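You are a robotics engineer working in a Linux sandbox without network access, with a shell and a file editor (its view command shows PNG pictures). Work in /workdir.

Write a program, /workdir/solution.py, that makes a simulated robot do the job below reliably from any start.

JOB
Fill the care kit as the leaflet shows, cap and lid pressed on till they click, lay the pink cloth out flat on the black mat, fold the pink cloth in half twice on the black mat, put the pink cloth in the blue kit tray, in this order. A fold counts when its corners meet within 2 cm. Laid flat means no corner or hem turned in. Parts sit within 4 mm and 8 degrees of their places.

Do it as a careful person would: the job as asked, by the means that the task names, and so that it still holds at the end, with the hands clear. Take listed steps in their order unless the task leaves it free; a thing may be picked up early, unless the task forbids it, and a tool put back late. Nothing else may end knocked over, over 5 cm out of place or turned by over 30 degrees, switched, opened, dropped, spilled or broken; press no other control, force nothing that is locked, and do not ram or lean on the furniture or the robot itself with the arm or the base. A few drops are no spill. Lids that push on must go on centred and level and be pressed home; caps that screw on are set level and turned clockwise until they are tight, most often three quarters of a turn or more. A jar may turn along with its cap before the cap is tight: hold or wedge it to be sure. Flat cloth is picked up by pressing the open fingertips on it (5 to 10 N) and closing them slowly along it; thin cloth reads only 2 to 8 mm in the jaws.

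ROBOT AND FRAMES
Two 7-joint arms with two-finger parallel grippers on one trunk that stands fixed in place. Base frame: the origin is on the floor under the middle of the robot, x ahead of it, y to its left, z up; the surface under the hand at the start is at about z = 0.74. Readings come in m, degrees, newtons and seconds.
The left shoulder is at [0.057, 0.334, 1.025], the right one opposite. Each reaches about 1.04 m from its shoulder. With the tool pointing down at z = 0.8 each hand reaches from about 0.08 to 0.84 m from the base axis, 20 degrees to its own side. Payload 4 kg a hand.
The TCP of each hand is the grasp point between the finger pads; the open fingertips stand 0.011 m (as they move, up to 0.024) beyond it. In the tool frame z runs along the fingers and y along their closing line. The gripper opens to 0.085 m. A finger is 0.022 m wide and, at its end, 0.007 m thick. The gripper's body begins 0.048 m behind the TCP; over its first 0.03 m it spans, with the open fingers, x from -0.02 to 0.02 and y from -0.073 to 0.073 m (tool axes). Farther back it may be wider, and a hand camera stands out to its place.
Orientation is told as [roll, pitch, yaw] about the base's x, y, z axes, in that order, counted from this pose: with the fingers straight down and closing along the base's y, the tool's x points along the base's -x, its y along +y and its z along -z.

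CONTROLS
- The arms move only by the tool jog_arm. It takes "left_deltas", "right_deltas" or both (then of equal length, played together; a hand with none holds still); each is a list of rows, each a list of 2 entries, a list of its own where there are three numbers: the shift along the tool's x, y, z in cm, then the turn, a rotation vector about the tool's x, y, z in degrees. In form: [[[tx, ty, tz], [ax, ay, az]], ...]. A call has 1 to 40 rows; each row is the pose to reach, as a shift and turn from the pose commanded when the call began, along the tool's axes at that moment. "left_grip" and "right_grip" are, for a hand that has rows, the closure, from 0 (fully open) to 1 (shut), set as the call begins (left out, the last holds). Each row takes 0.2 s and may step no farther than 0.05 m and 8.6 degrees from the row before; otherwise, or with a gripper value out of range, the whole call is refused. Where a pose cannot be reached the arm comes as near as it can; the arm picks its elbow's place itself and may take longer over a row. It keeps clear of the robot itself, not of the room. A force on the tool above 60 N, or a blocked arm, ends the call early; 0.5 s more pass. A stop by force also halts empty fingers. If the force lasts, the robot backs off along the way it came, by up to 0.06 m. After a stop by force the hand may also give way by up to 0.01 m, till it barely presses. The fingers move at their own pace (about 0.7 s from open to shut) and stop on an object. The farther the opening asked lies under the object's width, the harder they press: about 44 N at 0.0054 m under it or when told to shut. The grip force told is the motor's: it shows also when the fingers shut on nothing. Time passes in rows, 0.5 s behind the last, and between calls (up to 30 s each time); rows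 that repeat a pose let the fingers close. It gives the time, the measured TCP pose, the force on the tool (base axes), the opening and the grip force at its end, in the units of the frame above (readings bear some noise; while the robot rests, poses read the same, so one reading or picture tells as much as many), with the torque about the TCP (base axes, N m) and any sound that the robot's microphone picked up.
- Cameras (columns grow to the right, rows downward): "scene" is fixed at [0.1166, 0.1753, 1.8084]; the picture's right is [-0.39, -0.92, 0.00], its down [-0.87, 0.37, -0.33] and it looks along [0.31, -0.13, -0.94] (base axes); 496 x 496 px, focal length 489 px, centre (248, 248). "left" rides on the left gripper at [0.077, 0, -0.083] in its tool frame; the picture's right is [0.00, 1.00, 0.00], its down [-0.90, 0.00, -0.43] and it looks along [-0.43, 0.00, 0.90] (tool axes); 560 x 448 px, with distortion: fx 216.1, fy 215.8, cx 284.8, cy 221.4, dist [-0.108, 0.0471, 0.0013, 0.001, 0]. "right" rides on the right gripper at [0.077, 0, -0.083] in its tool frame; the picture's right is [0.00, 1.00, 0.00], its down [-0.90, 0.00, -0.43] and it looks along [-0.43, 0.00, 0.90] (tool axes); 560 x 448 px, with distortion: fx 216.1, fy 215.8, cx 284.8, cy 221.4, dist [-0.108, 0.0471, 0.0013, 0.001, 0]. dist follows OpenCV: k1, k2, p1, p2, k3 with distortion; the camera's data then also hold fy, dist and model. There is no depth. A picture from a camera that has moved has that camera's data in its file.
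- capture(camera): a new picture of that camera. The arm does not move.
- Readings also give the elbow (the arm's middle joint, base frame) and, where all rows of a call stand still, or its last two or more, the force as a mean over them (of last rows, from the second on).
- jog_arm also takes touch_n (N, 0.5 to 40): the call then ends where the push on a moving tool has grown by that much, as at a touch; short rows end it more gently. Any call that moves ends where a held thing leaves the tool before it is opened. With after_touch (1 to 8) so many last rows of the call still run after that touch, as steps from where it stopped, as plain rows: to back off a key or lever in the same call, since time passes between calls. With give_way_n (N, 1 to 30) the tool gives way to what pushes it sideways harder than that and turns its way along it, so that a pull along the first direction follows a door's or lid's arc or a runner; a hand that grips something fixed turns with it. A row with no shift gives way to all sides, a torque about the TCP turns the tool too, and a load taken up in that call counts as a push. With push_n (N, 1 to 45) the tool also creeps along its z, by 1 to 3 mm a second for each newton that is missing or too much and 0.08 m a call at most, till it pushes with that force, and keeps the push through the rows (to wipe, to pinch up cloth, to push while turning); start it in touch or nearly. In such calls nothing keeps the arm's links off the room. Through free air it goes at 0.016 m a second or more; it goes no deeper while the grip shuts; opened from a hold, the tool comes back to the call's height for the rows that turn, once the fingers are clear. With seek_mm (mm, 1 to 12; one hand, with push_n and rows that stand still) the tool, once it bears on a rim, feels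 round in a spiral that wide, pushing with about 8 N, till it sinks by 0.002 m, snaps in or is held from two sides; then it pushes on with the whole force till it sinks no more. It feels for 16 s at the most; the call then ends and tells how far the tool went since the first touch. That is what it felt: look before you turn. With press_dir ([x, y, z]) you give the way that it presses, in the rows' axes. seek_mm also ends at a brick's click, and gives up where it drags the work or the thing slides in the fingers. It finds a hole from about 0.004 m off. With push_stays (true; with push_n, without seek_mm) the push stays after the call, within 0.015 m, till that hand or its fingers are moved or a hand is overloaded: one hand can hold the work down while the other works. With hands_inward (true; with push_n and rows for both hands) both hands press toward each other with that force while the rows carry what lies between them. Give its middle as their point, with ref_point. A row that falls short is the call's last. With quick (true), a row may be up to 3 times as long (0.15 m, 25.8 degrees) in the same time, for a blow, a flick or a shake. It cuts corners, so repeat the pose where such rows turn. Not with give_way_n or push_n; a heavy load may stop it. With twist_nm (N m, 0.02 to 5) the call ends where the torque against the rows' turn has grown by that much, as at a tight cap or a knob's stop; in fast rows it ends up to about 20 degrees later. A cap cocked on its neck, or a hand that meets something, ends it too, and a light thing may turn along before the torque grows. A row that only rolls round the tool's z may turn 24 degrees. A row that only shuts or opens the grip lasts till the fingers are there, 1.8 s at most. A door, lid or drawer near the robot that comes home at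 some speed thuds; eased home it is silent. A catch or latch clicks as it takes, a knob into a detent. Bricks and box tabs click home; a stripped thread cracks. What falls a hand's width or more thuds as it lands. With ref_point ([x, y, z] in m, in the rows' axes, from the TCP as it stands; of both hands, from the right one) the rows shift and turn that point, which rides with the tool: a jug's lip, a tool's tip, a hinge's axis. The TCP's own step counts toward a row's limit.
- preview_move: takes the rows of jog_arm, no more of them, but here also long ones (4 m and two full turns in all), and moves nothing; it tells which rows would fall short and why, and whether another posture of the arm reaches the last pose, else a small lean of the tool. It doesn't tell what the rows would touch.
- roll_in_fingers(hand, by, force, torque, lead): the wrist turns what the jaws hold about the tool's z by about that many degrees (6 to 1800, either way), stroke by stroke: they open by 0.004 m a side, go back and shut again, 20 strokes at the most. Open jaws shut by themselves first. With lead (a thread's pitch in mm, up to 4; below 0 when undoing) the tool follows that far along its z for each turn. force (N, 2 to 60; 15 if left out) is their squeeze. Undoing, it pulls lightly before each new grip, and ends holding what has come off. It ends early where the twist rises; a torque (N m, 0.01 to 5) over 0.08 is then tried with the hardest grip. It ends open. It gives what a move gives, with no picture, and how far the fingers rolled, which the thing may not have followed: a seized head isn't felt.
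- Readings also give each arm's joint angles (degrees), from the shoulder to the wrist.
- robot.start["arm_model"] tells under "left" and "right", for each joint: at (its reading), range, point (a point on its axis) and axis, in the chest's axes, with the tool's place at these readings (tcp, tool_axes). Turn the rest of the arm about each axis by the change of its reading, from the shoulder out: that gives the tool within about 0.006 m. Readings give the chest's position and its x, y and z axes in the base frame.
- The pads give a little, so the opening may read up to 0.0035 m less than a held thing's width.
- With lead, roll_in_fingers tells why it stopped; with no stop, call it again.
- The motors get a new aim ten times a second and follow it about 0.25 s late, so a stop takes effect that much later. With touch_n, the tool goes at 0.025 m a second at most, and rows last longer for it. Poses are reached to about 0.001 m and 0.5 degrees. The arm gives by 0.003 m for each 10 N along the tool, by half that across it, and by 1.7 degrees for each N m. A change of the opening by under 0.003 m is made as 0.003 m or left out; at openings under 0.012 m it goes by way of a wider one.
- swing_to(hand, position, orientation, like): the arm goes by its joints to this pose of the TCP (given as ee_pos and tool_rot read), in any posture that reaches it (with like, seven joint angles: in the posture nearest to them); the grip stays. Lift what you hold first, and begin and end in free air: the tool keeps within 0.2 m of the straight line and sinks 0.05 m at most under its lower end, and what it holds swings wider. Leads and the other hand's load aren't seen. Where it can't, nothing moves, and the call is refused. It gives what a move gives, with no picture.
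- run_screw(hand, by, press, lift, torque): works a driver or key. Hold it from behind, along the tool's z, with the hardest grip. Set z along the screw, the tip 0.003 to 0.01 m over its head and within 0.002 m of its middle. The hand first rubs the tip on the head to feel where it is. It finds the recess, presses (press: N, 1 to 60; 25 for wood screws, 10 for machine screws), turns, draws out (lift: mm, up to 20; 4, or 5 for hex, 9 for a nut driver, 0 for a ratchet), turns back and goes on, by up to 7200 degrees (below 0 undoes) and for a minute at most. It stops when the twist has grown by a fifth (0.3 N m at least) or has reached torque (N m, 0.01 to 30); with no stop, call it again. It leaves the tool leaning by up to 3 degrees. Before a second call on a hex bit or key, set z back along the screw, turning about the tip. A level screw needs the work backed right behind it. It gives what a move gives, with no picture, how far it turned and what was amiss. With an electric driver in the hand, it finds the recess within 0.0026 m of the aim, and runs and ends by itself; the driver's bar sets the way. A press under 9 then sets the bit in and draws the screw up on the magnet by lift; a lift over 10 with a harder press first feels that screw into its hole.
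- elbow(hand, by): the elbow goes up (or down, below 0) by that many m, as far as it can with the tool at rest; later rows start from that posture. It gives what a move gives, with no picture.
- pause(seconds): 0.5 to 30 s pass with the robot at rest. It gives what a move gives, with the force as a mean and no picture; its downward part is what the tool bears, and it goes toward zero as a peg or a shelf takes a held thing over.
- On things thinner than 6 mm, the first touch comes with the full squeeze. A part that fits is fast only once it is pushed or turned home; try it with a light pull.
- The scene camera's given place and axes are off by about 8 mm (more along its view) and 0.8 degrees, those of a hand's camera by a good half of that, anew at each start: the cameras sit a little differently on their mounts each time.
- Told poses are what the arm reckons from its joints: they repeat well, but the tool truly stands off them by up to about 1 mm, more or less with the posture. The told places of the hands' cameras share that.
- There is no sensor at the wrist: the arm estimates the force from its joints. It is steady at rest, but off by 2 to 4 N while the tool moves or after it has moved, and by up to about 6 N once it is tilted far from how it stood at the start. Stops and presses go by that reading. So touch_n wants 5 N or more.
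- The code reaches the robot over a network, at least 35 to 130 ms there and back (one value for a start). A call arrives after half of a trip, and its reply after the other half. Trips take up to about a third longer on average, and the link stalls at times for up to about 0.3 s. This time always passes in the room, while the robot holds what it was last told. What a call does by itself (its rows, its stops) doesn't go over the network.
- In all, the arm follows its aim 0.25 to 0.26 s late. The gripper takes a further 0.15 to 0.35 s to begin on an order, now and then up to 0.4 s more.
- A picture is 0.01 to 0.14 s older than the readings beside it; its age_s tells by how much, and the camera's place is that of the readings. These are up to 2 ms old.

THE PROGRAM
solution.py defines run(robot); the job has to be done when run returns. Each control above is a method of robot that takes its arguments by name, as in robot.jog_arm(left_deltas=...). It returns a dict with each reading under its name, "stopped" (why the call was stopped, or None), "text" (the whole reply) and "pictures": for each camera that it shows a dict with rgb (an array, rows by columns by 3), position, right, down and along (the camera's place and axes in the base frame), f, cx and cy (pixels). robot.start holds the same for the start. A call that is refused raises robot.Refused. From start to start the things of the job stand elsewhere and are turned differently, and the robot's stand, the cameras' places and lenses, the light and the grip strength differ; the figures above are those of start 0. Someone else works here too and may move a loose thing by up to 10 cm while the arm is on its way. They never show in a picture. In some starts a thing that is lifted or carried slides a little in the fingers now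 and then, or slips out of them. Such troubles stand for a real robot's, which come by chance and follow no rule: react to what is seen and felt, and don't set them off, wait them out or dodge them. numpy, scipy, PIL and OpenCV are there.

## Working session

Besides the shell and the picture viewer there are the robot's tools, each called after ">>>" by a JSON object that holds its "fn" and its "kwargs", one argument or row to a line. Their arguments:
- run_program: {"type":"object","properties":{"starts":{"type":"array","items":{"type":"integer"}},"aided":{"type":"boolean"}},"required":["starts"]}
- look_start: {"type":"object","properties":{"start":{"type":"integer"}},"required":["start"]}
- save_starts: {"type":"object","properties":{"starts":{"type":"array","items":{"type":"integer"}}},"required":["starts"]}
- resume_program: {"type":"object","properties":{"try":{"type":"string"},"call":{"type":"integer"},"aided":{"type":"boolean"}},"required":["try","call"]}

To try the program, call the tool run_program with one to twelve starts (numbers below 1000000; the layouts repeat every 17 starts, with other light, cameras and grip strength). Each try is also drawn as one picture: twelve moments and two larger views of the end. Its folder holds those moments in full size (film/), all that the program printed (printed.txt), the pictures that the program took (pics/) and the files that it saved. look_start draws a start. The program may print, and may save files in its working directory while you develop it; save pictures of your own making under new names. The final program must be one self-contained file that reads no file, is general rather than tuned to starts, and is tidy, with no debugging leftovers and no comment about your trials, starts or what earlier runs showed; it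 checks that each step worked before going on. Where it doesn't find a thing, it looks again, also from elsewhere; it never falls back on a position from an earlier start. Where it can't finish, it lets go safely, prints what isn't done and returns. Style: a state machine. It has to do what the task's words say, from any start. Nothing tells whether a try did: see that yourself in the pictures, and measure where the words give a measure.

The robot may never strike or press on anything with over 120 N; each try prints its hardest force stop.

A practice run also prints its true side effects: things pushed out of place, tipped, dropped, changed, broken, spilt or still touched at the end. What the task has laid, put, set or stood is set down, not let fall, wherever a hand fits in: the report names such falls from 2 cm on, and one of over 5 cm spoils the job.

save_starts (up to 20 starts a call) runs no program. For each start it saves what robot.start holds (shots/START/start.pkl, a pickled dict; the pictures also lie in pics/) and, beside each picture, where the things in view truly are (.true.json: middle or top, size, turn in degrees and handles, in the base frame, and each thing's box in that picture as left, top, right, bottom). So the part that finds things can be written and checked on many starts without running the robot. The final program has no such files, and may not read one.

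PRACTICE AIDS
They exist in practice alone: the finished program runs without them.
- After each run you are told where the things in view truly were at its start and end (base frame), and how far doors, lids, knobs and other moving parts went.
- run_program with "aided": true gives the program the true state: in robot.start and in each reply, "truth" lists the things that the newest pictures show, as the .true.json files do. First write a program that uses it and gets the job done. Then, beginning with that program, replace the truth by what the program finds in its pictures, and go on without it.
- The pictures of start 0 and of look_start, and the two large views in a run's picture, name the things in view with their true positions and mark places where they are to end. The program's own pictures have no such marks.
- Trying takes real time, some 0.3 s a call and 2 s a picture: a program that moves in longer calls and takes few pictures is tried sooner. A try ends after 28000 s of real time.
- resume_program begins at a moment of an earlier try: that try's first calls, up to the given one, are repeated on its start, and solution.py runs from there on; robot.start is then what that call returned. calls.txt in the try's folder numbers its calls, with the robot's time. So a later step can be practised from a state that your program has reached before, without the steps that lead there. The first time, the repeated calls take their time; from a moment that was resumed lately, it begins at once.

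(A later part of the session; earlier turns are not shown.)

```bash
cd /workdir && cat src/60_clothmoves.py
```

```text
@dataclass(frozen=True)
class Grip:
    """A way to pinch cloth: the open fingertips press on it and gather a ridge as they close."""
    opening: float
    outside: float  # how far beyond the given point the outer finger starts
    roll: float  # lowers the outer finger to the mat while the inner one stands on the cloth
    follow: float  # 0.5 keeps the inner finger in its place while they close, 0 their middle


RIDGE = Grip(0.042, 0.021, 0.0, 0.0)  # astride a line to fold along
HEM = Grip(0.044, 0.003, 0.5, 0.5)
FINGERTIPS = np.array([0, 0, tip_length(0)])


@dataclass(frozen=True, eq=False)
class Hold:
    """A pinch: the open hand's pose on the cloth, and the way from its outer finger to its inner one."""
    pose: Pose
    inward: np.ndarray
    grip: Grip
    cost: float = 0.0
    turn: float = 0.0  # what the hand has to turn by to line the held hem up
    level: float = TABLE  # the height of the fingertips when they bear on the cloth

    def closed_to(self, opening, z):
        """The pose for this opening, with the fingertips at height z."""
        pose, grip = self.pose, self.grip
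        spot = pose.point + pose.axes[:, 2] * tip_length(grip.opening) + self.inward * (grip.opening - opening) * grip.follow
        roll = grip.roll * np.sign(self.inward @ towards(pose.heading + 90))
        return fingertips_on(at(spot, z), pose.heading, pose.pitch, roll, opening)


def astride(point, heading, pitch):
    """The hold that gathers a ridge along heading, with the fingertips' rear edge on point."""
    spot = at(point + towards(heading) * 0.011 * towards(pitch)[0], TABLE)
    return Hold(fingertips_on(spot, heading, pitch, 0, RIDGE.opening), towards(heading + 90), RIDGE)


def hands_apart(left, right):
    """Can both hands take these poses without meeting, or one of them being under the other arm?"""
    body = np.vstack(hand_pieces(HEM.opening))[::3]
    one, other = (pose.point + body @ pose.axes.T for pose in (left, right))
    return norm(one[:, None] - other).min() > 0.07 and all(
        norm(np.linspace(SHOULDER[hand], own.point, 20)[:, :2] - beside.point[:2]).min() > 0.14
        for hand, own, beside in (('left', left, right), ('right', right, left)))


class ClothMoves(Machine):
    """What the hands can do with cloth. The left hand does the looking and the dragging."""

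    def __init__(self, hands):
        super().__init__(hands)
        self.mat = self.room = self.shape = None

    def look_at_cloth(self, z=TABLE):
        """Looks at the mat, and from elsewhere if the cloth is not all in view there."""
        best = None
        for x, y in ((0, 0), (0.1, 0.12), (0.3, 0.1), (0, -0.3), (0.1, 0.3), (-0.15, 0)):
            beyond = max(0, x - 0.14)
            pose = lookout('left', self.mat.world([x - beyond, y, 0]), 0.42, pitch=8 + 120 * beyond)
            view = self.look_from('left', pose, FULL_OPENING)
            shape, whole = cloth_shape(view, self.mat.world([x, y, 0]), self.room, z)
            if shape and (whole or best is None or shape.area > best.area):
                best = shape
            if whole:
                break
        if best is None:
            raise GiveUp('the cloth is nowhere to be seen')
        self.shape = best
        return best

    def hover(self, hand, pose, opening):
        """Brings the hand over the cloth, a hand's width short of pose."""
        now, above = self.hands.pose[hand], pose.shifted(UP * 0.02 - pose.axes[:, 2] * 0.05)
        high = reaching(hand, np.zeros(3), above.at_least(OVER_PARTS + 0.04).point, pose.heading, pose.pitch)
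        self.hands.move(**{hand: [high if now.point[2] > OVER_PARTS else now, above]}, opening=opening)

    # ---- dragging

    def sliding_way(self, start, end):
        """Poses that take the left fingertips from start to end, or None."""
        points = np.linspace(at(start, TABLE), at(end, TABLE), 2 + int(norm(end - start) / 0.1))
        ahead, ways = azimuth('left', points.mean(0)), []
        for turn in (0, 45, -45, 90, -90):
            way = [self.room.touching('left', point, ahead + turn) for point in points]
            if all(way):
                ways.append((max(norm(pose.angles[1:]) for pose in way) + abs(turn) / 5, way))
                if ways[-1][0] < 20:
                    break
        return min(ways, key=lambda option: option[0])[1] if ways else None

    def slide(self, way):
        """Draws the cloth's top layer along with the shut left fingertips, through the given poses."""
        self.hover('left', way[0], 0.0)
        self.hands.move(left=[way[0].shifted(UP * 0.016), way[0].shifted(UP * 0.004)], step=0.012)
        self.hands.press('left', 4, 3)
        sunk = self.hands.pose['left'].point - way[0].point
        self.hands.press('left', 4, self.hands.paths({'left': [pose.shifted(sunk) for pose in way[1:]]}, 0.01)['left'])
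        self.hands.move(left=self.hands.pose['left'].shifted(UP * 0.04))

    # ---- pinching

    def holds_at(self, hand, point, inward, grip, slacks=(0,)):
        """The pinches that the hand can make at point, closing along inward or turned from it by one of the slacks."""
        for flip, slack in itertools.product((90, -90), slacks):
            closing = spin(slack) @ inward
            spot = at(point + closing * (grip.opening / 2 - grip.outside - 0.011 * abs(towards(slack)[1])), TABLE)
            ahead = azimuth(hand, spot)
            heading = ahead + wrap(bearing(closing) + flip - ahead)
            pose = self.room.touching(hand, spot, heading, grip.opening, level=True, most=45)
            if pose:
                yield Hold(pose, closing, grip, abs(slack) / 15 + (pose.pitch / 30) ** 2 + abs(heading - ahead) / 200)

    def best_hold(self, hand, point, inward, grip):
        return min(self.holds_at(hand, point, inward, grip), key=lambda hold: hold.cost, default=None)

    def approach(self, holds):
        """Brings the hands over their holds. Tells whether the cloth still lies where it was seen."""
        for hand, hold in holds.items():
            self.hover(hand, hold.pose, hold.grip.opening)
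        return self.shape.lies_in(self.hands.look(hand))

    def bear_down(self, holds, opening, depths, shut=False):
        self.hands.bear_down({hand: [hold.closed_to(opening, hold.level - depth) for depth in depths]
                              for hand, hold in holds.items()}, 0.0 if shut else opening)

    def land(self, holds):
        """Presses the hovering fingertips on the cloth. Returns the holds with the heights that they met it at."""
        opening = max(hold.grip.opening for hold in holds.values())
        self.hands.move(**{hand: hold.closed_to(opening, TABLE + 0.016) for hand, hold in holds.items()})
        self.bear_down(holds, opening, (-0.009, -0.003, 0.002, 0.005, 0.005))
        return {hand: replace(hold, level=TABLE + (self.hands.measured(hand).point - hold.closed_to(opening, TABLE).point)[2])
                for hand, hold in holds.items()}

    def gather(self, holds):
        """Closes the landed fingers step by step. Tells whether all hands hold cloth."""
        for opening in np.arange(max(hold.grip.opening for hold in holds.values()) - 0.006, 0.0115, -0.006):
            self.bear_down(holds, opening, [0.004])
        self.bear_down(holds, 0.004, [0.002] * 3, shut=True)
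        self.bear_down(holds, 0.004, [-0.003] * 2, shut=True)
        return self.holding(*holds)

    def spread(self, holds):
        """Undoes a pinch: the fingertips stroke the ridge flat as they open."""
        for opening in (0.014, 0.026, 0.038):
            self.bear_down(holds, opening, [0.001])
        self.let_go(*holds)

    def holding(self, *hands):
        return all(self.hands.opening(hand) > 0.001 for hand in hands)

    def carry(self, stations, step):
        self.hands.move(**{hand: [station[hand] for station in stations] for hand in stations[0]}, step=step)

    def let_go(self, *hands, wipe=np.zeros(3)):
        """Opens the hands a little, strokes the cloth along wipe and lifts them off; the right one goes to rest."""
        poses = {hand: self.hands.pose[hand] for hand in hands}
        self.hands.play({hand: [pose] * 2 for hand, pose in poses.items()}, max(0.03, *map(self.hands.opening, hands)))
        for shift, step in ((wipe, 0.008), (wipe + UP * 0.055, 0.015)):
            self.hands.move(**{hand: pose.shifted(shift) for hand, pose in poses.items()}, step=step)
        if 'right' in hands:
            now = self.hands.pose['right']
            self.hands.move(right=[now.shifted([-0.03, -0.04, 0.09]), REST['right']])

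    # ---- hanging it up and laying it down

    def trail(self, end, onward):
        """Lifts the ridge that both hands hold till the halves hang together, and lays them down behind it.

        The ridge travels onward and comes to rest across that way, with its middle at end.
        """
        def station(middle, height, share=1.0):
            turn = share * wrap(2 * (bearing(poses['left'].tip - poses['right'].tip) - bearing(onward) - 90)) / -2
            return {hand: reaching(hand, FINGERTIPS, at(middle + spin(turn) @ (pose.tip - start) * 0.995, TABLE + height),
                                   pose.heading + turn, pose.pitch) for hand, pose in poses.items()}

        poses = dict(self.hands.pose)
        start = (poses['left'].tip + poses['right'].tip) / 2
        self.carry([station(start, 0.04, 0)], 0.012)
        self.carry([station(start, 0.165, 0), station(end - onward * 0.188, 0.165)], 0.02)
        self.carry([station(end - onward * back, height)
                    for back, height in ((0.168, 0.128), (0.098, 0.07), (0.025, 0.02), (0, 0.006))], 0.015)
        openings = {hand: self.hands.opening(hand) for hand in poses}
        self.let_go(*poses, wipe=onward * 0.025)
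        return openings

    def corner_holds(self, hand, tip, way):
        """The pinches near a tip, on the hem that leads (way) to the other hand."""
        sign = 1 if hand == 'left' else -1
        spots = [azimuth(hand, self.mat.world([x, 0.1 * sign, 0])) for x in (-0.2, 0.12)]
        point, along, stray = self.shape.edge(tip, way, 0.04)
        turn = wrap(-90 * sign - bearing(along))
        for hold in self.holds_at(hand, point, np.cross(UP, along) * way, HEM, (0, 15, -15)):
            if all(abs(hold.pose.heading + turn - spot) < 135 for spot in spots):
                yield replace(hold, turn=turn, cost=hold.cost + 6 * ramp(stray, 0.002, 0.008))

    def pair_holds(self, first, second):
        """Holds for both hands at two tips that follow each other counterclockwise, or None."""
        ends, pairs = [(first, 1), (second, -1)], []
        for left, right in (ends, ends[::-1]):
            if left[0].point[1] > right[0].point[1] - 0.05:
                pairs += itertools.product(self.corner_holds('left', *left), self.corner_holds('right', *right))
        for left, right in sorted(pairs, key=lambda pair: pair[0].cost + pair[1].cost):
            if hands_apart(left.pose, right.pose):
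                return {'left': left, 'right': right}

    def shake_out(self, holds):
        """Lifts the cloth by a hem, pulls that taut and lays the cloth down away from the robot."""
        def station(middle, gap, share=1.0):
            across = towards(90 + (1 - share) * (bearing(left - right) - 90))
            return {hand: reaching(hand, FINGERTIPS, middle + side * gap / 2 * across,
                                   holds[hand].pose.heading + share * holds[hand].turn)
                    for hand, side in (('left', 1), ('right', -1))}

        if not self.approach(holds) or not self.gather(self.land(holds)):
            return self.let_go(*holds)
        left, right = (self.hands.pose[hand].tip for hand in ('left', 'right'))
        gap, top = norm(left - right), self.mat.world([-0.1, -0.015, 0])
        self.carry([station(at((left + right) / 2 * (1 - share) + top * share, TABLE + z), gap, share)
                    for share, z in ((0, 0.04), (0.25, 0.15), (0.5, 0.23), (0.75, 0.3), (1, 0.32))], 0.035)
        self.hands.feel('left', self.hands.pose['left'].shifted(towards(90) * max(0.01, 0.29 - gap)), 5)
        if not self.holding(*holds):
            raise Interrupted('the cloth slipped')
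        gap = norm(self.hands.pose['left'].tip - self.hands.pose['right'].tip) - 0.008
        self.carry([station(self.mat.world([x, -0.015, z]), gap)
                    for x, z in ((-0.2, 0.31), (-0.2, 0.26), (-0.08, 0.13), (0.05, 0.03), (0.085, 0.005))], 0.025)
        self.let_go(*holds, wipe=towards(0) * 0.035)
```

```bash
cd /workdir && cat src/61_clothjob.py src/90_run.py
```

```text
class ClothJob(ClothMoves):
    """Lays the cloth flat, folds it twice and puts it in the tray."""

    def __init__(self, hands, tray, standing):
        super().__init__(hands)
        self.tray, self.standing = tray, standing
        self.folds = 0
        self.least_lack, self.stalled = math.inf, 0  # the flattest that it has lain, and how many looks ago
        self.dragged_to = []

    # ---- finding the mat and the cloth

    def begin(self):
        self.hands.move(right=[self.hands.pose['right'].at_least(OVER_PARTS + 0.05), REST['right']])
        return self.calibrate

    def find_mat(self):
        for spot in ((0.48, 0.2), (0.4, 0.05), (0.55, 0.35), (0.6, 0.1)):
            view = self.look_from('left', lookout('left', spot, 0.48, pitch=10))
            self.mat = spot_mat(view)
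            if self.mat:
                return view
        raise GiveUp('the mat is nowhere to be seen')

    def calibrate(self):
        """Finds how the left camera sits on its hand, and what stands behind the mat."""
        self.count('calibrate', 3)
        views = [self.find_mat()]
        ahead = azimuth('left', self.mat.origin)
        for x, y, height, heading, pitch in ((0, 0, 0.26, ahead + 90, 0), (-0.03, 0, 0.26, ahead - 90, 0),
                                             (0, 0, 0.42, 0, 8), (0.08, -0.1, 0.42, 0, 25), (0.12, 0.15, 0.42, 0, 28)):
            views.append(self.look_from('left', lookout('left', self.mat.world([x, y, 0]), height, heading, pitch)))
        self.mat, mount, share = align(MAT_OUTLINE, self.mat, views, self.hands.mounts['left'])
        if share < 0.6:
            return self.calibrate
        self.hands.mounts['left'] = mount
        self.room = Room(self.mat, views, self.tray, self.standing)
        return self.inspect

    def inspect(self):
        """Looks at the cloth and decides what it needs next."""
        self.count('look at the cloth', 60)
        shape = self.look_at_cloth(TABLE + 0.001 * 2 ** self.folds)
        on_mat = self.room.margin(shape.outline).min() > 0.002
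        if self.folds == 2 and shape.is_rectangle(SIDE / 2, SIDE / 2):
            return self.stow
        if self.folds and shape.is_rectangle(SIDE / 2, SIDE):
            return self.fold_twice
        if self.folds or shape.lack < self.least_lack - 0.006:
            self.folds, self.least_lack, self.stalled = 0, shape.lack, 0
        else:
            self.stalled += 1
        if shape.is_flat(0.01 if self.stalled < 3 else 0.02):
            return self.fold_once if on_mat and abs(shape.whole.turn) < 15 else self.centre
        if self.stalled >= 8:
            return self.lift_and_lay
        if shape.area < 0.052:
            return self.draw_out
        if self.stalled in (2, 5) and shape.lack < 0.04:
            return self.iron
        return self.centre if self.stalled == 3 else self.smooth

    # ---- laying it flat

    def drag(self, options, otherwise=None):
        """Makes the cheapest drag that the hand has room for, of options (cost, start, end)."""
        def cost(option):
            return option[0] + 3 * sum(norm(option[1] - end) < 0.03 for end in self.dragged_to[-3:])

        for _, start, end in sorted(options, key=cost):
            way = self.sliding_way(start, end)
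            if way:
                self.dragged_to.append(end)
                self.slide(way)
                return self.inspect
        return otherwise or self.lift_and_lay

    def draw_out(self):
        """Draws a heap's most corner-like tip over the mat, so that the cloth trails out behind it."""
        shape, options = self.shape, []
        ends = self.mat.world(grid(0.18, 0.02))
        ends = ends[(ends[:, 0] < self.mat.origin[0] + 0.15) & (self.room.margin(ends) > 0.012)]
        for tip in shape.tips:
            way, length = unit(ends - tip.inside + 1e-9), norm(ends - tip.inside)
            outward = unit(unit(tip.point - shape.middle) - 0.5 * tip.inward)
            middles = shape.middle + way * np.maximum(length - 0.1, 0)[:, None]
            cost = (min(tip.flaw, 5) + 5 * (1 - way @ outward) + 4 * ramp(length, 0.14, 0.0)
                    + 25 * norm(middles - self.mat.world([-0.01, -0.02, 0])))
            options.append((cost.min(), tip.inside, ends[cost.argmin()]))
        return self.drag(options)

    def corner_drags(self, unrolling):
        """Outward drags of the corners, rated by where they leave the cloth and by how much they unroll of it.

        What is turned under sticks to the mat, so it rolls out as the rest is drawn away from it.
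        """
        shape, options = self.shape, []
        rim, gaps = shape.shortfalls()
        missing = norm(gaps)
        slants, lengths = np.array(list(itertools.product(range(-40, 41, 10), np.arange(0.03, 0.25, 0.015)))).T
        for tip in shape.tips:
            ends = tip.inside - lengths[:, None] * np.array([spin(slant) @ tip.inward for slant in slants])
            moved, turns = shape.dragged(tip.inside, ends, rim)
            outline, _ = shape.dragged(tip.inside, ends, shape.outline[::20])
            rolled = 0.4 * ((moved - rim) * unit(gaps + 1e-9)).sum(-1)
            rolled = np.minimum(rolled, np.maximum(rolled, 0) * ramp(missing, 0.02, 0.04))
            left = np.maximum(missing + rolled, -0.01) * (missing > 0.009)
            cost = (unrolling * (1000 * left.mean(1) + 500 * left.max(1))
                    + 300 * np.maximum(0.03 - self.room.margin(moved), 0).mean(1)
                    + 300 * (~self.room.on_table(outline, 0) | (self.room.gap(outline) < 0.005)).mean(1)
                    + 0.15 * np.abs(wrap(4 * (shape.whole.turn + turns)) / 4)
                    + 2 * np.clip(tip.flaw - 1.5, 0, 6) + (slants / 35) ** 2)
            cost[~self.room.on_table(ends, 0.018)] = math.inf
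            options += [(cost[k], tip.inside, ends[k]) for k in np.argsort(cost)[:6] if cost[k] < math.inf]
        return options

    def smooth(self):
        return self.drag(self.corner_drags(unrolling=True))

    def centre(self):
        return self.drag(self.corner_drags(unrolling=False))

    def iron(self):
        """What does not roll out may be curled up: strokes it down toward its place."""
        rim, gaps = self.shape.shortfalls()
        point, gap = max(zip(rim, gaps), key=lambda pair: norm(pair[1]))
        start = point - gap - 0.016 * unit(gap)
        ends = [start + length * unit(gap) for length in (0.06, 0.04, 0.02)]
        return self.drag([(-norm(end - start), start, end) for end in ends if self.room.on_table(end, 0.012)], self.centre)

    def lift_and_lay(self):
        """What dragging does not undo falls open when the cloth hangs by two neighbouring corners."""
        self.count('lift the cloth', 8)
        shape, plans, self.least_lack = self.shape, [], math.inf
        for first, second in itertools.permutations([tip for tip in shape.tips if tip.angle < 130], 2):
            beyond = shape.share_beyond(first.point, second.point)
            if 0.17 < norm(second.point - first.point) < 0.32 and beyond < 0.3:
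                holds = self.pair_holds(first, second)
                if holds:
                    plans.append((min(first.flaw, 5) + min(second.flaw, 5) + 10 * beyond
                                  + sum(hold.cost for hold in holds.values()) / 3, holds))
        if not plans:
            return self.draw_out
        self.shake_out(min(plans, key=lambda plan: plan[0])[1])
        return self.inspect

    # ---- folding it

    def fold_once(self):
        """Both hands lift the cloth by the ends of its middle line, so that the halves hang equally long."""
        near_right, far_right, far_left, near_left = self.shape.corners()
        left, right = (near_left + far_left) / 2, (near_right + far_right) / 2
        across = unit(left - right)
        onward = np.cross(across, UP)
        holds = {'left': self.best_hold('left', left - across * 0.014, onward, RIDGE),
                 'right': self.best_hold('right', right + across * 0.014, onward, RIDGE)}
        if not all(holds.values()):
            return self.centre
        if not self.approach(holds):
            self.let_go(*holds)
        elif self.gather(holds := self.land(holds)):
            self.folds = 1
            self.trail(self.mat.world([0.035, -0.03, 0]), self.mat.way(0))
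        else:
            self.spread(holds)
        return self.inspect

    def fold_twice(self):
        """Lifts the strip by its middle line too. Fingertips only draw the layer that they stand on, so the left hand
        slides the upper layer back a little, and the right one leans and stands on the hem that this lays bare."""
        near_right, far_right, far_left, near_left = self.shape.corners()
        along = unit(near_left + far_left - near_right - far_right)
        back = np.cross(along, UP)
        hem, spine = self.shape.hem(-back, (near_right + near_left) / 2), self.shape.hem(back, (far_right + far_left) / 2)
        holds = {'left': astride(spine - back * (0.028 + PULL), bearing(back), 0), 'right': astride(hem, bearing(back), 25)}
        if not self.approach(holds):
            self.let_go(*holds)
            return self.inspect
        left = self.land({'left': holds['left']})['left']
        for _ in range(2):
            left = replace(left, pose=left.pose.shifted(back * PULL / 2))
            self.bear_down({'left': left}, RIDGE.opening, [0.004])
        shift = hem_shift(self.hands.look('right'), hem + np.linspace(-0.025, 0.025, 11)[:, None] * along, -back)
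        holds = {'left': left, **self.land({'right': astride(hem + back * (INSIDE - (shift or 0)), bearing(back), 25)})}
        if self.gather(holds):
            self.folds = 2
            self.trail(self.mat.world([0.01, -0.125, 0]), self.mat.way(-90))
        else:
            self.spread(holds)
        return self.inspect

    # ---- putting it in the tray

    def stow(self):
        """Draws the folded cloth by its last fold over the tray's rim, so that its layers never hang free."""
        near_right, far_right, *_ = self.shape.corners()
        along = unit(far_right - near_right)
        inward = np.cross(UP, along)
        end = self.tray.world(COMPARTMENT + [0, -0.068, 0])
        spine = self.shape.hem(-inward, (near_right + far_right) / 2)
        holds = {'right': self.best_hold('right', spine + inward * 0.013, along, RIDGE)}
        self.hands.move(left=REST['left'])
        self.approach(holds)
        holds = self.land(holds)
        self.gather(holds)
        start, hold = self.hands.pose['right'].tip, holds['right']
        heading = hold.pose.heading + wrap(self.tray.turn - bearing(along))
        way = [at(start - inward * 0.02, TABLE + 0.025), end + [0, 0.2, 0.04], end + [0, 0.02, 0.04], end + UP * 0.016]
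        self.hands.move(right=[reaching('right', FINGERTIPS, point, heading) for point in way], step=0.015)
        self.spread({'right': replace(hold, pose=self.hands.pose['right'], level=hold.level + 0.004)})
        return self.check_stowed

    def check_stowed(self):
        spot = self.tray.world(COMPARTMENT)
        view = self.look_from('left', lookout('left', spot + [0, 0.05, 0], 0.36, pitch=8), FULL_OPENING)
        cloth_shape(view, spot, self.room, TABLE + 0.01)

    def recover(self):
        """Trails what is still held down onto the mat, lets go and clears the hands away."""
        poses = dict(self.hands.pose)
        held = [hand for hand in poses if 0.0003 < self.hands.opening(hand) < 0.012 and poses[hand].tip[2] > TABLE + 0.05]
        if held:
            middle = np.mean([poses[hand].tip for hand in held], 0)
            for x, sink in ((-0.1, 0), (0.05, middle[2] - TABLE - 0.012)):
                shift = [self.mat.origin[0] + x - middle[0], 0, 0]
                self.hands.move(**{hand: reaching(hand, FINGERTIPS, poses[hand].tip + shift - UP * sink, poses[hand].heading)
                                   for hand in held}, step=0.025)
        self.hands.set_opening(0.04, 'left', 'right')
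        for hand in ('left', 'right'):
            self.hands.move(**{hand: self.hands.pose[hand].at_least(OVER_PARTS + 0.05)})
        for hand in ('right', 'left'):
            self.hands.swing(hand, REST[hand])
        return self.inspect


PULL = 0.01
INSIDE = 0.003


def run(robot):
    hands = Hands(robot)
    kit = KitJob(hands)
    try:
        kit.run()
        ClothJob(hands, kit.tray, kit.standing()).run()
    except GiveUp as reason:
        print('Not done:', reason)
```

```bash
cd /workdir && cat src/40_cloth.py
```

```text
# ---------------------------------------------------------------------------- the cloth

SIDE = 0.298
MAT_HALF = np.array([0.195, 0.22])
MAT_OUTLINE = Outline(*rectangle(-MAT_HALF, MAT_HALF, 0.0), np.array([-0.5, 1.0, 0.0]))


def spot_mat(view):
    """A rough place of the black mat, or None."""
    black = spot_rectangle(view, 'dark', TABLE, 0.06)
    if black is None or abs(max(black[1]) - 2 * MAT_HALF[1]) > 0.04:
        return None
    middle, sides, turn = black
    return Place(at(middle, TABLE), wrap(2 * (turn + 90 * (sides[0] > sides[1]))) / 2)


def is_pink(rgb):
    red, green, blue = np.moveaxis(rgb, -1, 0)
    excess = 0.65 * red + 0.35 * blue - green
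    return (excess > np.maximum(12, 0.12 * red)) & (blue > 0.85 * green) & (red > 0.97 * blue) & (green > 0.35 * red)


class Room:
    """What the hands must keep clear of at the mat: the filled kit, and all that hides the table behind the mat."""

    STEP = 0.005

    def __init__(self, mat, views, tray, standing):
        self.mat, self.tray, self.standing = mat, tray, standing
        cells = mat.origin + grid(0.6, self.STEP)
        on_mat = self.margin(cells) > -0.005
        free = (cells[:, 0] < mat.origin[0] + 0.13) | (np.abs(tray.local(cells)[:, :2]) < TRAY_HALF + 0.015).all(1)
        for view in views:
            free |= view.shows(cells) & ((view.colour_at(cells, 'table') > 0.4) | is_pink(view.rgb[view.pixels(cells)])
                                         | on_mat & (view.colour_at(cells, 'dark') > 0.5))
        self.first, self.gaps = cells[0], distance_transform_edt(~opened(square(~free), 5)) * self.STEP

    def margin(self, points):
        """How far inside the mat's edges the points lie."""
        return (MAT_HALF - np.abs(self.mat.local(points)[..., :2])).min(-1)

    def on_table(self, points, margin):
        """Do the points lie this far inside the table's edges and the tray's side?"""
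        x, y, _ = np.moveaxis(self.mat.local(points), -1, 0)
        return np.minimum.reduce([x + 0.225, 0.27 - y, y + 0.225]) > margin

    def gap(self, points):
        """How far the points lie from what stands behind the mat."""
        index = np.rint((points - self.first) / self.STEP).astype(int).clip(0, len(self.gaps) - 1)
        return self.gaps[index[..., 0], index[..., 1]]

    def admits(self, pose, body):
        """Is there room for the hand, given by the points of its body, at pose?"""
        points = pose.point + body @ pose.axes.T
        return self.gap(points).min() > 0.012 and clearance(points, self.tray, self.standing) > 0.008

    def touching(self, hand, point, heading, opening=0.0, level=False, most=54):
        """The pose with the fingertips on point that leans least, or None. If level, both touch."""
        body = np.vstack(hand_pieces(opening))
        for pitch, roll in LEANS:
            if math.hypot(pitch, roll) > most:
                return None
            if roll == 0 or not level and pitch % 9 == roll % 9 == 0:
                pose = fingertips_on(point, heading, pitch, roll, opening)
                if reachable(hand, pose) and reachable(hand, pose.shifted(UP * 0.04)) and self.admits(pose, body):
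                    return pose


def fingertips_on(point, heading, pitch, roll, opening):
    """The pose in which the fingertips' middle is over point and their lowest edge as high as it."""
    pose = Pose(point, heading, pitch, roll)
    edge = np.abs(pose.axes[2, :2]) @ [0.011, opening / 2 + 0.007]
    return pose.holding([0, 0, tip_length(opening)], point + UP * edge)


def line_through(points):
    """A line's middle and direction, and how far the points stray from it."""
    middle = points.mean(0)
    along = np.linalg.svd(points - middle, full_matrices=False)[2][0]
    along *= np.sign(along @ (points[-1] - points[0]))
    return middle, along, np.abs((points - middle) @ np.cross(UP, along)).max()


def crossing(point, along, other, other_along):
    return point + along * np.linalg.lstsq(np.array([along, -other_along]).T, other - point, rcond=None)[0][0]


def hem_shift(view, points, outward):
    """How far outward the cloth's edge lies from the points where it was, or None if it is not near them."""
    offsets, strength = view.edges(np.maximum(view.rgb @ [1, -1, 0], 0), points, np.tile(-outward, (len(points), 1)), 0.012)
    return -np.median(offsets[strength > 0.3]) if (strength > 0.3).mean() > 0.5 else None


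@dataclass(frozen=True, eq=False)
class Tip:
    """A point where the cloth's outline turns. flaw is near 0 where it looks like a true, flat corner."""
    index: int
    point: np.ndarray
    ahead: np.ndarray  # the outline's direction from here, counterclockwise
    behind: np.ndarray  # and clockwise
    angle: float
    flaw: float

    @property
    def inward(self):
        return unit(self.ahead + self.behind)

    @property
    def inside(self):
        """Where a fingertip just fits on it."""
        return self.point + 0.016 * self.inward


class Shape:
    """The cloth as seen from above. Its outline has a point each mm, counterclockwise."""

    def __init__(self, outline):
        self.outline = outline
        moments = cv2.moments((outline[:, :2] * 1000).astype(np.float32))
        self.area = moments['m00'] / 1e6
        self.middle = at(np.array([moments['m10'], moments['m01']]) / moments['m00'] / 1000, outline[0, 2])
        behind, ahead = (np.roll(outline, shift, 0) - outline for shift in (14, -14))
        angles = np.degrees(np.arctan2(np.cross(ahead, behind)[:, 2], (ahead * behind).sum(1))) % 360
        self.tips = [self.tip(k) for k in np.flatnonzero(angles < 140)
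                     if angles[k] == angles.take(k + np.arange(-12, 13), mode='wrap').min()]

    def stretch(self, index, first, last):
        """The outline's points from first to last mm beyond index."""
        return self.outline.take(index + np.arange(first, last, np.sign(last)), 0, mode='wrap')

    def tip(self, index):
        (middle, ahead, stray), (other, behind, other_stray) = (
            line_through(self.stretch(index, 5 * way, 30 * way)) for way in (1, -1))
        angle = (bearing(behind) - bearing(ahead)) % 360
        apex = crossing(middle, ahead, other, behind)
        blunt = norm(self.stretch(index, -6, 7) - apex).min()
        bowed = max(line_through(self.stretch(index, 5 * way, 70 * way))[2] for way in (1, -1))
        flaw = (abs(angle - 90) / 10 + max(0, blunt - 0.0015) / 0.001 + max(0, stray - 0.0006, other_stray - 0.0006) / 0.0007
                + min(1.0, max(0, bowed - 0.002) / 0.003))
        return Tip(index, apex if blunt < 0.005 else self.outline[index], ahead, behind, angle, flaw)

    def edge(self, tip, way, distance):
        """The outline at this distance from the tip, counterclockwise (way 1) or clockwise (-1):
        its point, its direction away from the tip, and how far it strays from a straight line on the way."""
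        mm = round(distance * 1000)
        point, along, _ = line_through(self.stretch(tip.index, (mm - 16) * way, (mm + 17) * way))
        return point, along, line_through(self.stretch(tip.index, 5 * way, (mm + 17) * way))[2]

    def corners(self):
        """Where the lines of its four sides meet: near right, far right, far left, near left."""
        middle, _, turn = cv2.minAreaRect(self.outline[:, :2].astype(np.float32))
        offsets, sides = self.outline - at(middle, self.middle[2]), []
        for outward in (towards(wrap(4 * turn) / 4 + a) for a in (180, -90, 0, 90)):
            along = offsets @ np.cross(UP, outward)
            side = self.outline[(offsets @ outward > 0) & (np.abs(along) < 0.75 * along.max())]
            x, y, *point = cv2.fitLine(side[:, :2].astype(np.float32) * 1000, cv2.DIST_HUBER, 0, 0.01, 0.01).ravel()
            sides.append((at(point, self.middle[2] * 1000) / 1000, at((x, y), 0)))
        return np.array([crossing(*sides[k], *sides[(k + 1) % 4]) for k in range(4)])

    @cached_property
    def whole(self):
        """The place of the whole square whose sides follow most of the outline."""
        def flush(values):
            low, high = values.min() + SIDE / 2, values.max() - SIDE / 2
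            middles = (low, high) if low - high > 0.012 else [(low + high) / 2]
            return max((np.exp(-((np.abs(values - middle) - SIDE / 2) / 0.005) ** 2).sum(), middle) for middle in middles)

        def fit(turn):
            (one, x), (other, y) = (flush(values) for values in (self.outline @ spin(turn)).T[:2])
            return one + other, Place(spin(turn) @ [x, y, self.middle[2]], turn)

        return max(map(fit, np.arange(-45, 45, 0.5)), key=lambda option: option[0])[1]

    def shortfalls(self):
        """Points round the whole square, and the way from the outline to each."""
        rim = self.whole.world([point for point in grid(SIDE / 2, SIDE / 4) if np.abs(point).max() > 0.4 * SIDE])
        return rim, rim - self.outline[norm(rim[:, None] - self.outline).argmin(1)]

    @cached_property
    def lack(self):
        """By how much the outline falls short of the whole square, where it does most."""
        return norm(self.shortfalls()[1]).max()

    def is_flat(self, slack):
        return self.area > 0.955 * SIDE ** 2 and self.lack < slack

    def lies_in(self, view):
        """Does the view show the cloth's edges where they were?"""
        inward = np.cross(UP, unit(np.roll(self.outline, -5, 0) - np.roll(self.outline, 5, 0)))
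        inside, outside = self.outline + 0.008 * inward, self.outline - 0.008 * inward
        fits = is_pink(view.rgb[view.pixels(inside)]) & ~is_pink(view.rgb[view.pixels(outside)])
        shown = view.shows(inside) & view.shows(outside)
        return fits[shown].sum() > 0.7 * shown.sum()

    def is_rectangle(self, width, length):
        """Is this the shape of layers of that size whose edges lie on each other?"""
        sides = sorted(cv2.minAreaRect(self.outline[:, :2].astype(np.float32))[1])
        return np.abs(np.subtract(sides, (width, length))).max() < 0.018 and self.area > 0.84 * width * length

    def dragged(self, start, ends, points):
        """Where the points get to and how far the cloth turns, as it trails behind start going to each of the ends."""
        arm, axis, shifts = norm(start - self.middle), unit(start - self.middle), ends - start
        off = np.arctan2(np.cross(axis, shifts)[:, 2], shifts @ axis)
        turns = off - 2 * np.arctan(np.tan(off / 2) * np.exp(-norm(shifts) / (arm + self.area / 6 / arm)))
        spins = Rotation.from_rotvec(turns[:, None] * UP).as_matrix()
        return ends[:, None] + np.einsum('kij,pj->kpi', spins, points - start), np.degrees(turns)

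    def hem(self, outward, point):
        """The outline's outermost point on the line through point, as a finger's width meets it."""
        beside = np.abs((self.outline - point) @ np.cross(UP, outward))
        return point + outward * ((self.outline[beside < beside.min() + 0.01] - point) @ outward).max()

    def share_beyond(self, a, b):
        """The share of the area that lies to the right of the line from a to b."""
        right = np.cross(UP, unit(a - b))
        cut = self.outline - np.minimum((self.outline - a) @ right, 0)[:, None] * right
        return cv2.contourArea(cut[:, :2].astype(np.float32)) / self.area


def cloth_shape(view, middle, room, z=TABLE):
    """The shape of the cloth round middle, or None, and whether all of it is in view."""
    cells = at(middle, z) + grid(0.34, 0.001)
    image = square(np.stack([view.sample(view.rgb[..., k], cells) for k in range(3)], -1))
    red, shown = image[..., 0], square(view.shows(cells))
    glaring = (red > 200) & square((room.margin(cells) > 0) & (room.gap(cells) > 0.01))
    mask = largest(opened(shown & (is_pink(cv2.GaussianBlur(image, (0, 0), 1)) | glaring), 7)).astype(np.uint8)
    if mask.sum() < 3000:
        return None, False
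    # The edge lies where the red is halfway between the cloth's and the ground's.
    inside, near = (grow(mask, np.ones((7, 7))) > 0 for grow in (cv2.erode, cv2.dilate))
    high, low = (cv2.GaussianBlur(red * zone, (0, 0), 4) / (cv2.GaussianBlur(np.float32(zone), (0, 0), 4) + 1e-9)
                 for zone in (inside, ~near))
    mask = inside | near & np.where(high > low + 25, red > (high + low) / 2, mask > 0)
    contour = max(cv2.findContours(mask.astype(np.uint8), cv2.RETR_EXTERNAL, cv2.CHAIN_APPROX_NONE)[0], key=len)[:, 0]
    outline = gaussian_filter1d(square(cells)[contour[:, 1], contour[:, 0]], 1.0, axis=0, mode='wrap')
    outline = outline[::int(np.sign(cv2.contourArea(outline[:, :2].astype(np.float32), True)))]
    outline = np.vstack([outline, outline[:1]])
    run = np.r_[0, np.cumsum(norm(np.diff(outline, axis=0)))]
    outline = np.stack([np.interp(np.arange(0, run[-1], 0.001), run, column) for column in outline.T], -1)
    return Shape(outline), bool(np.pad(shown[1:-1, 1:-1], 1)[near].all())
```

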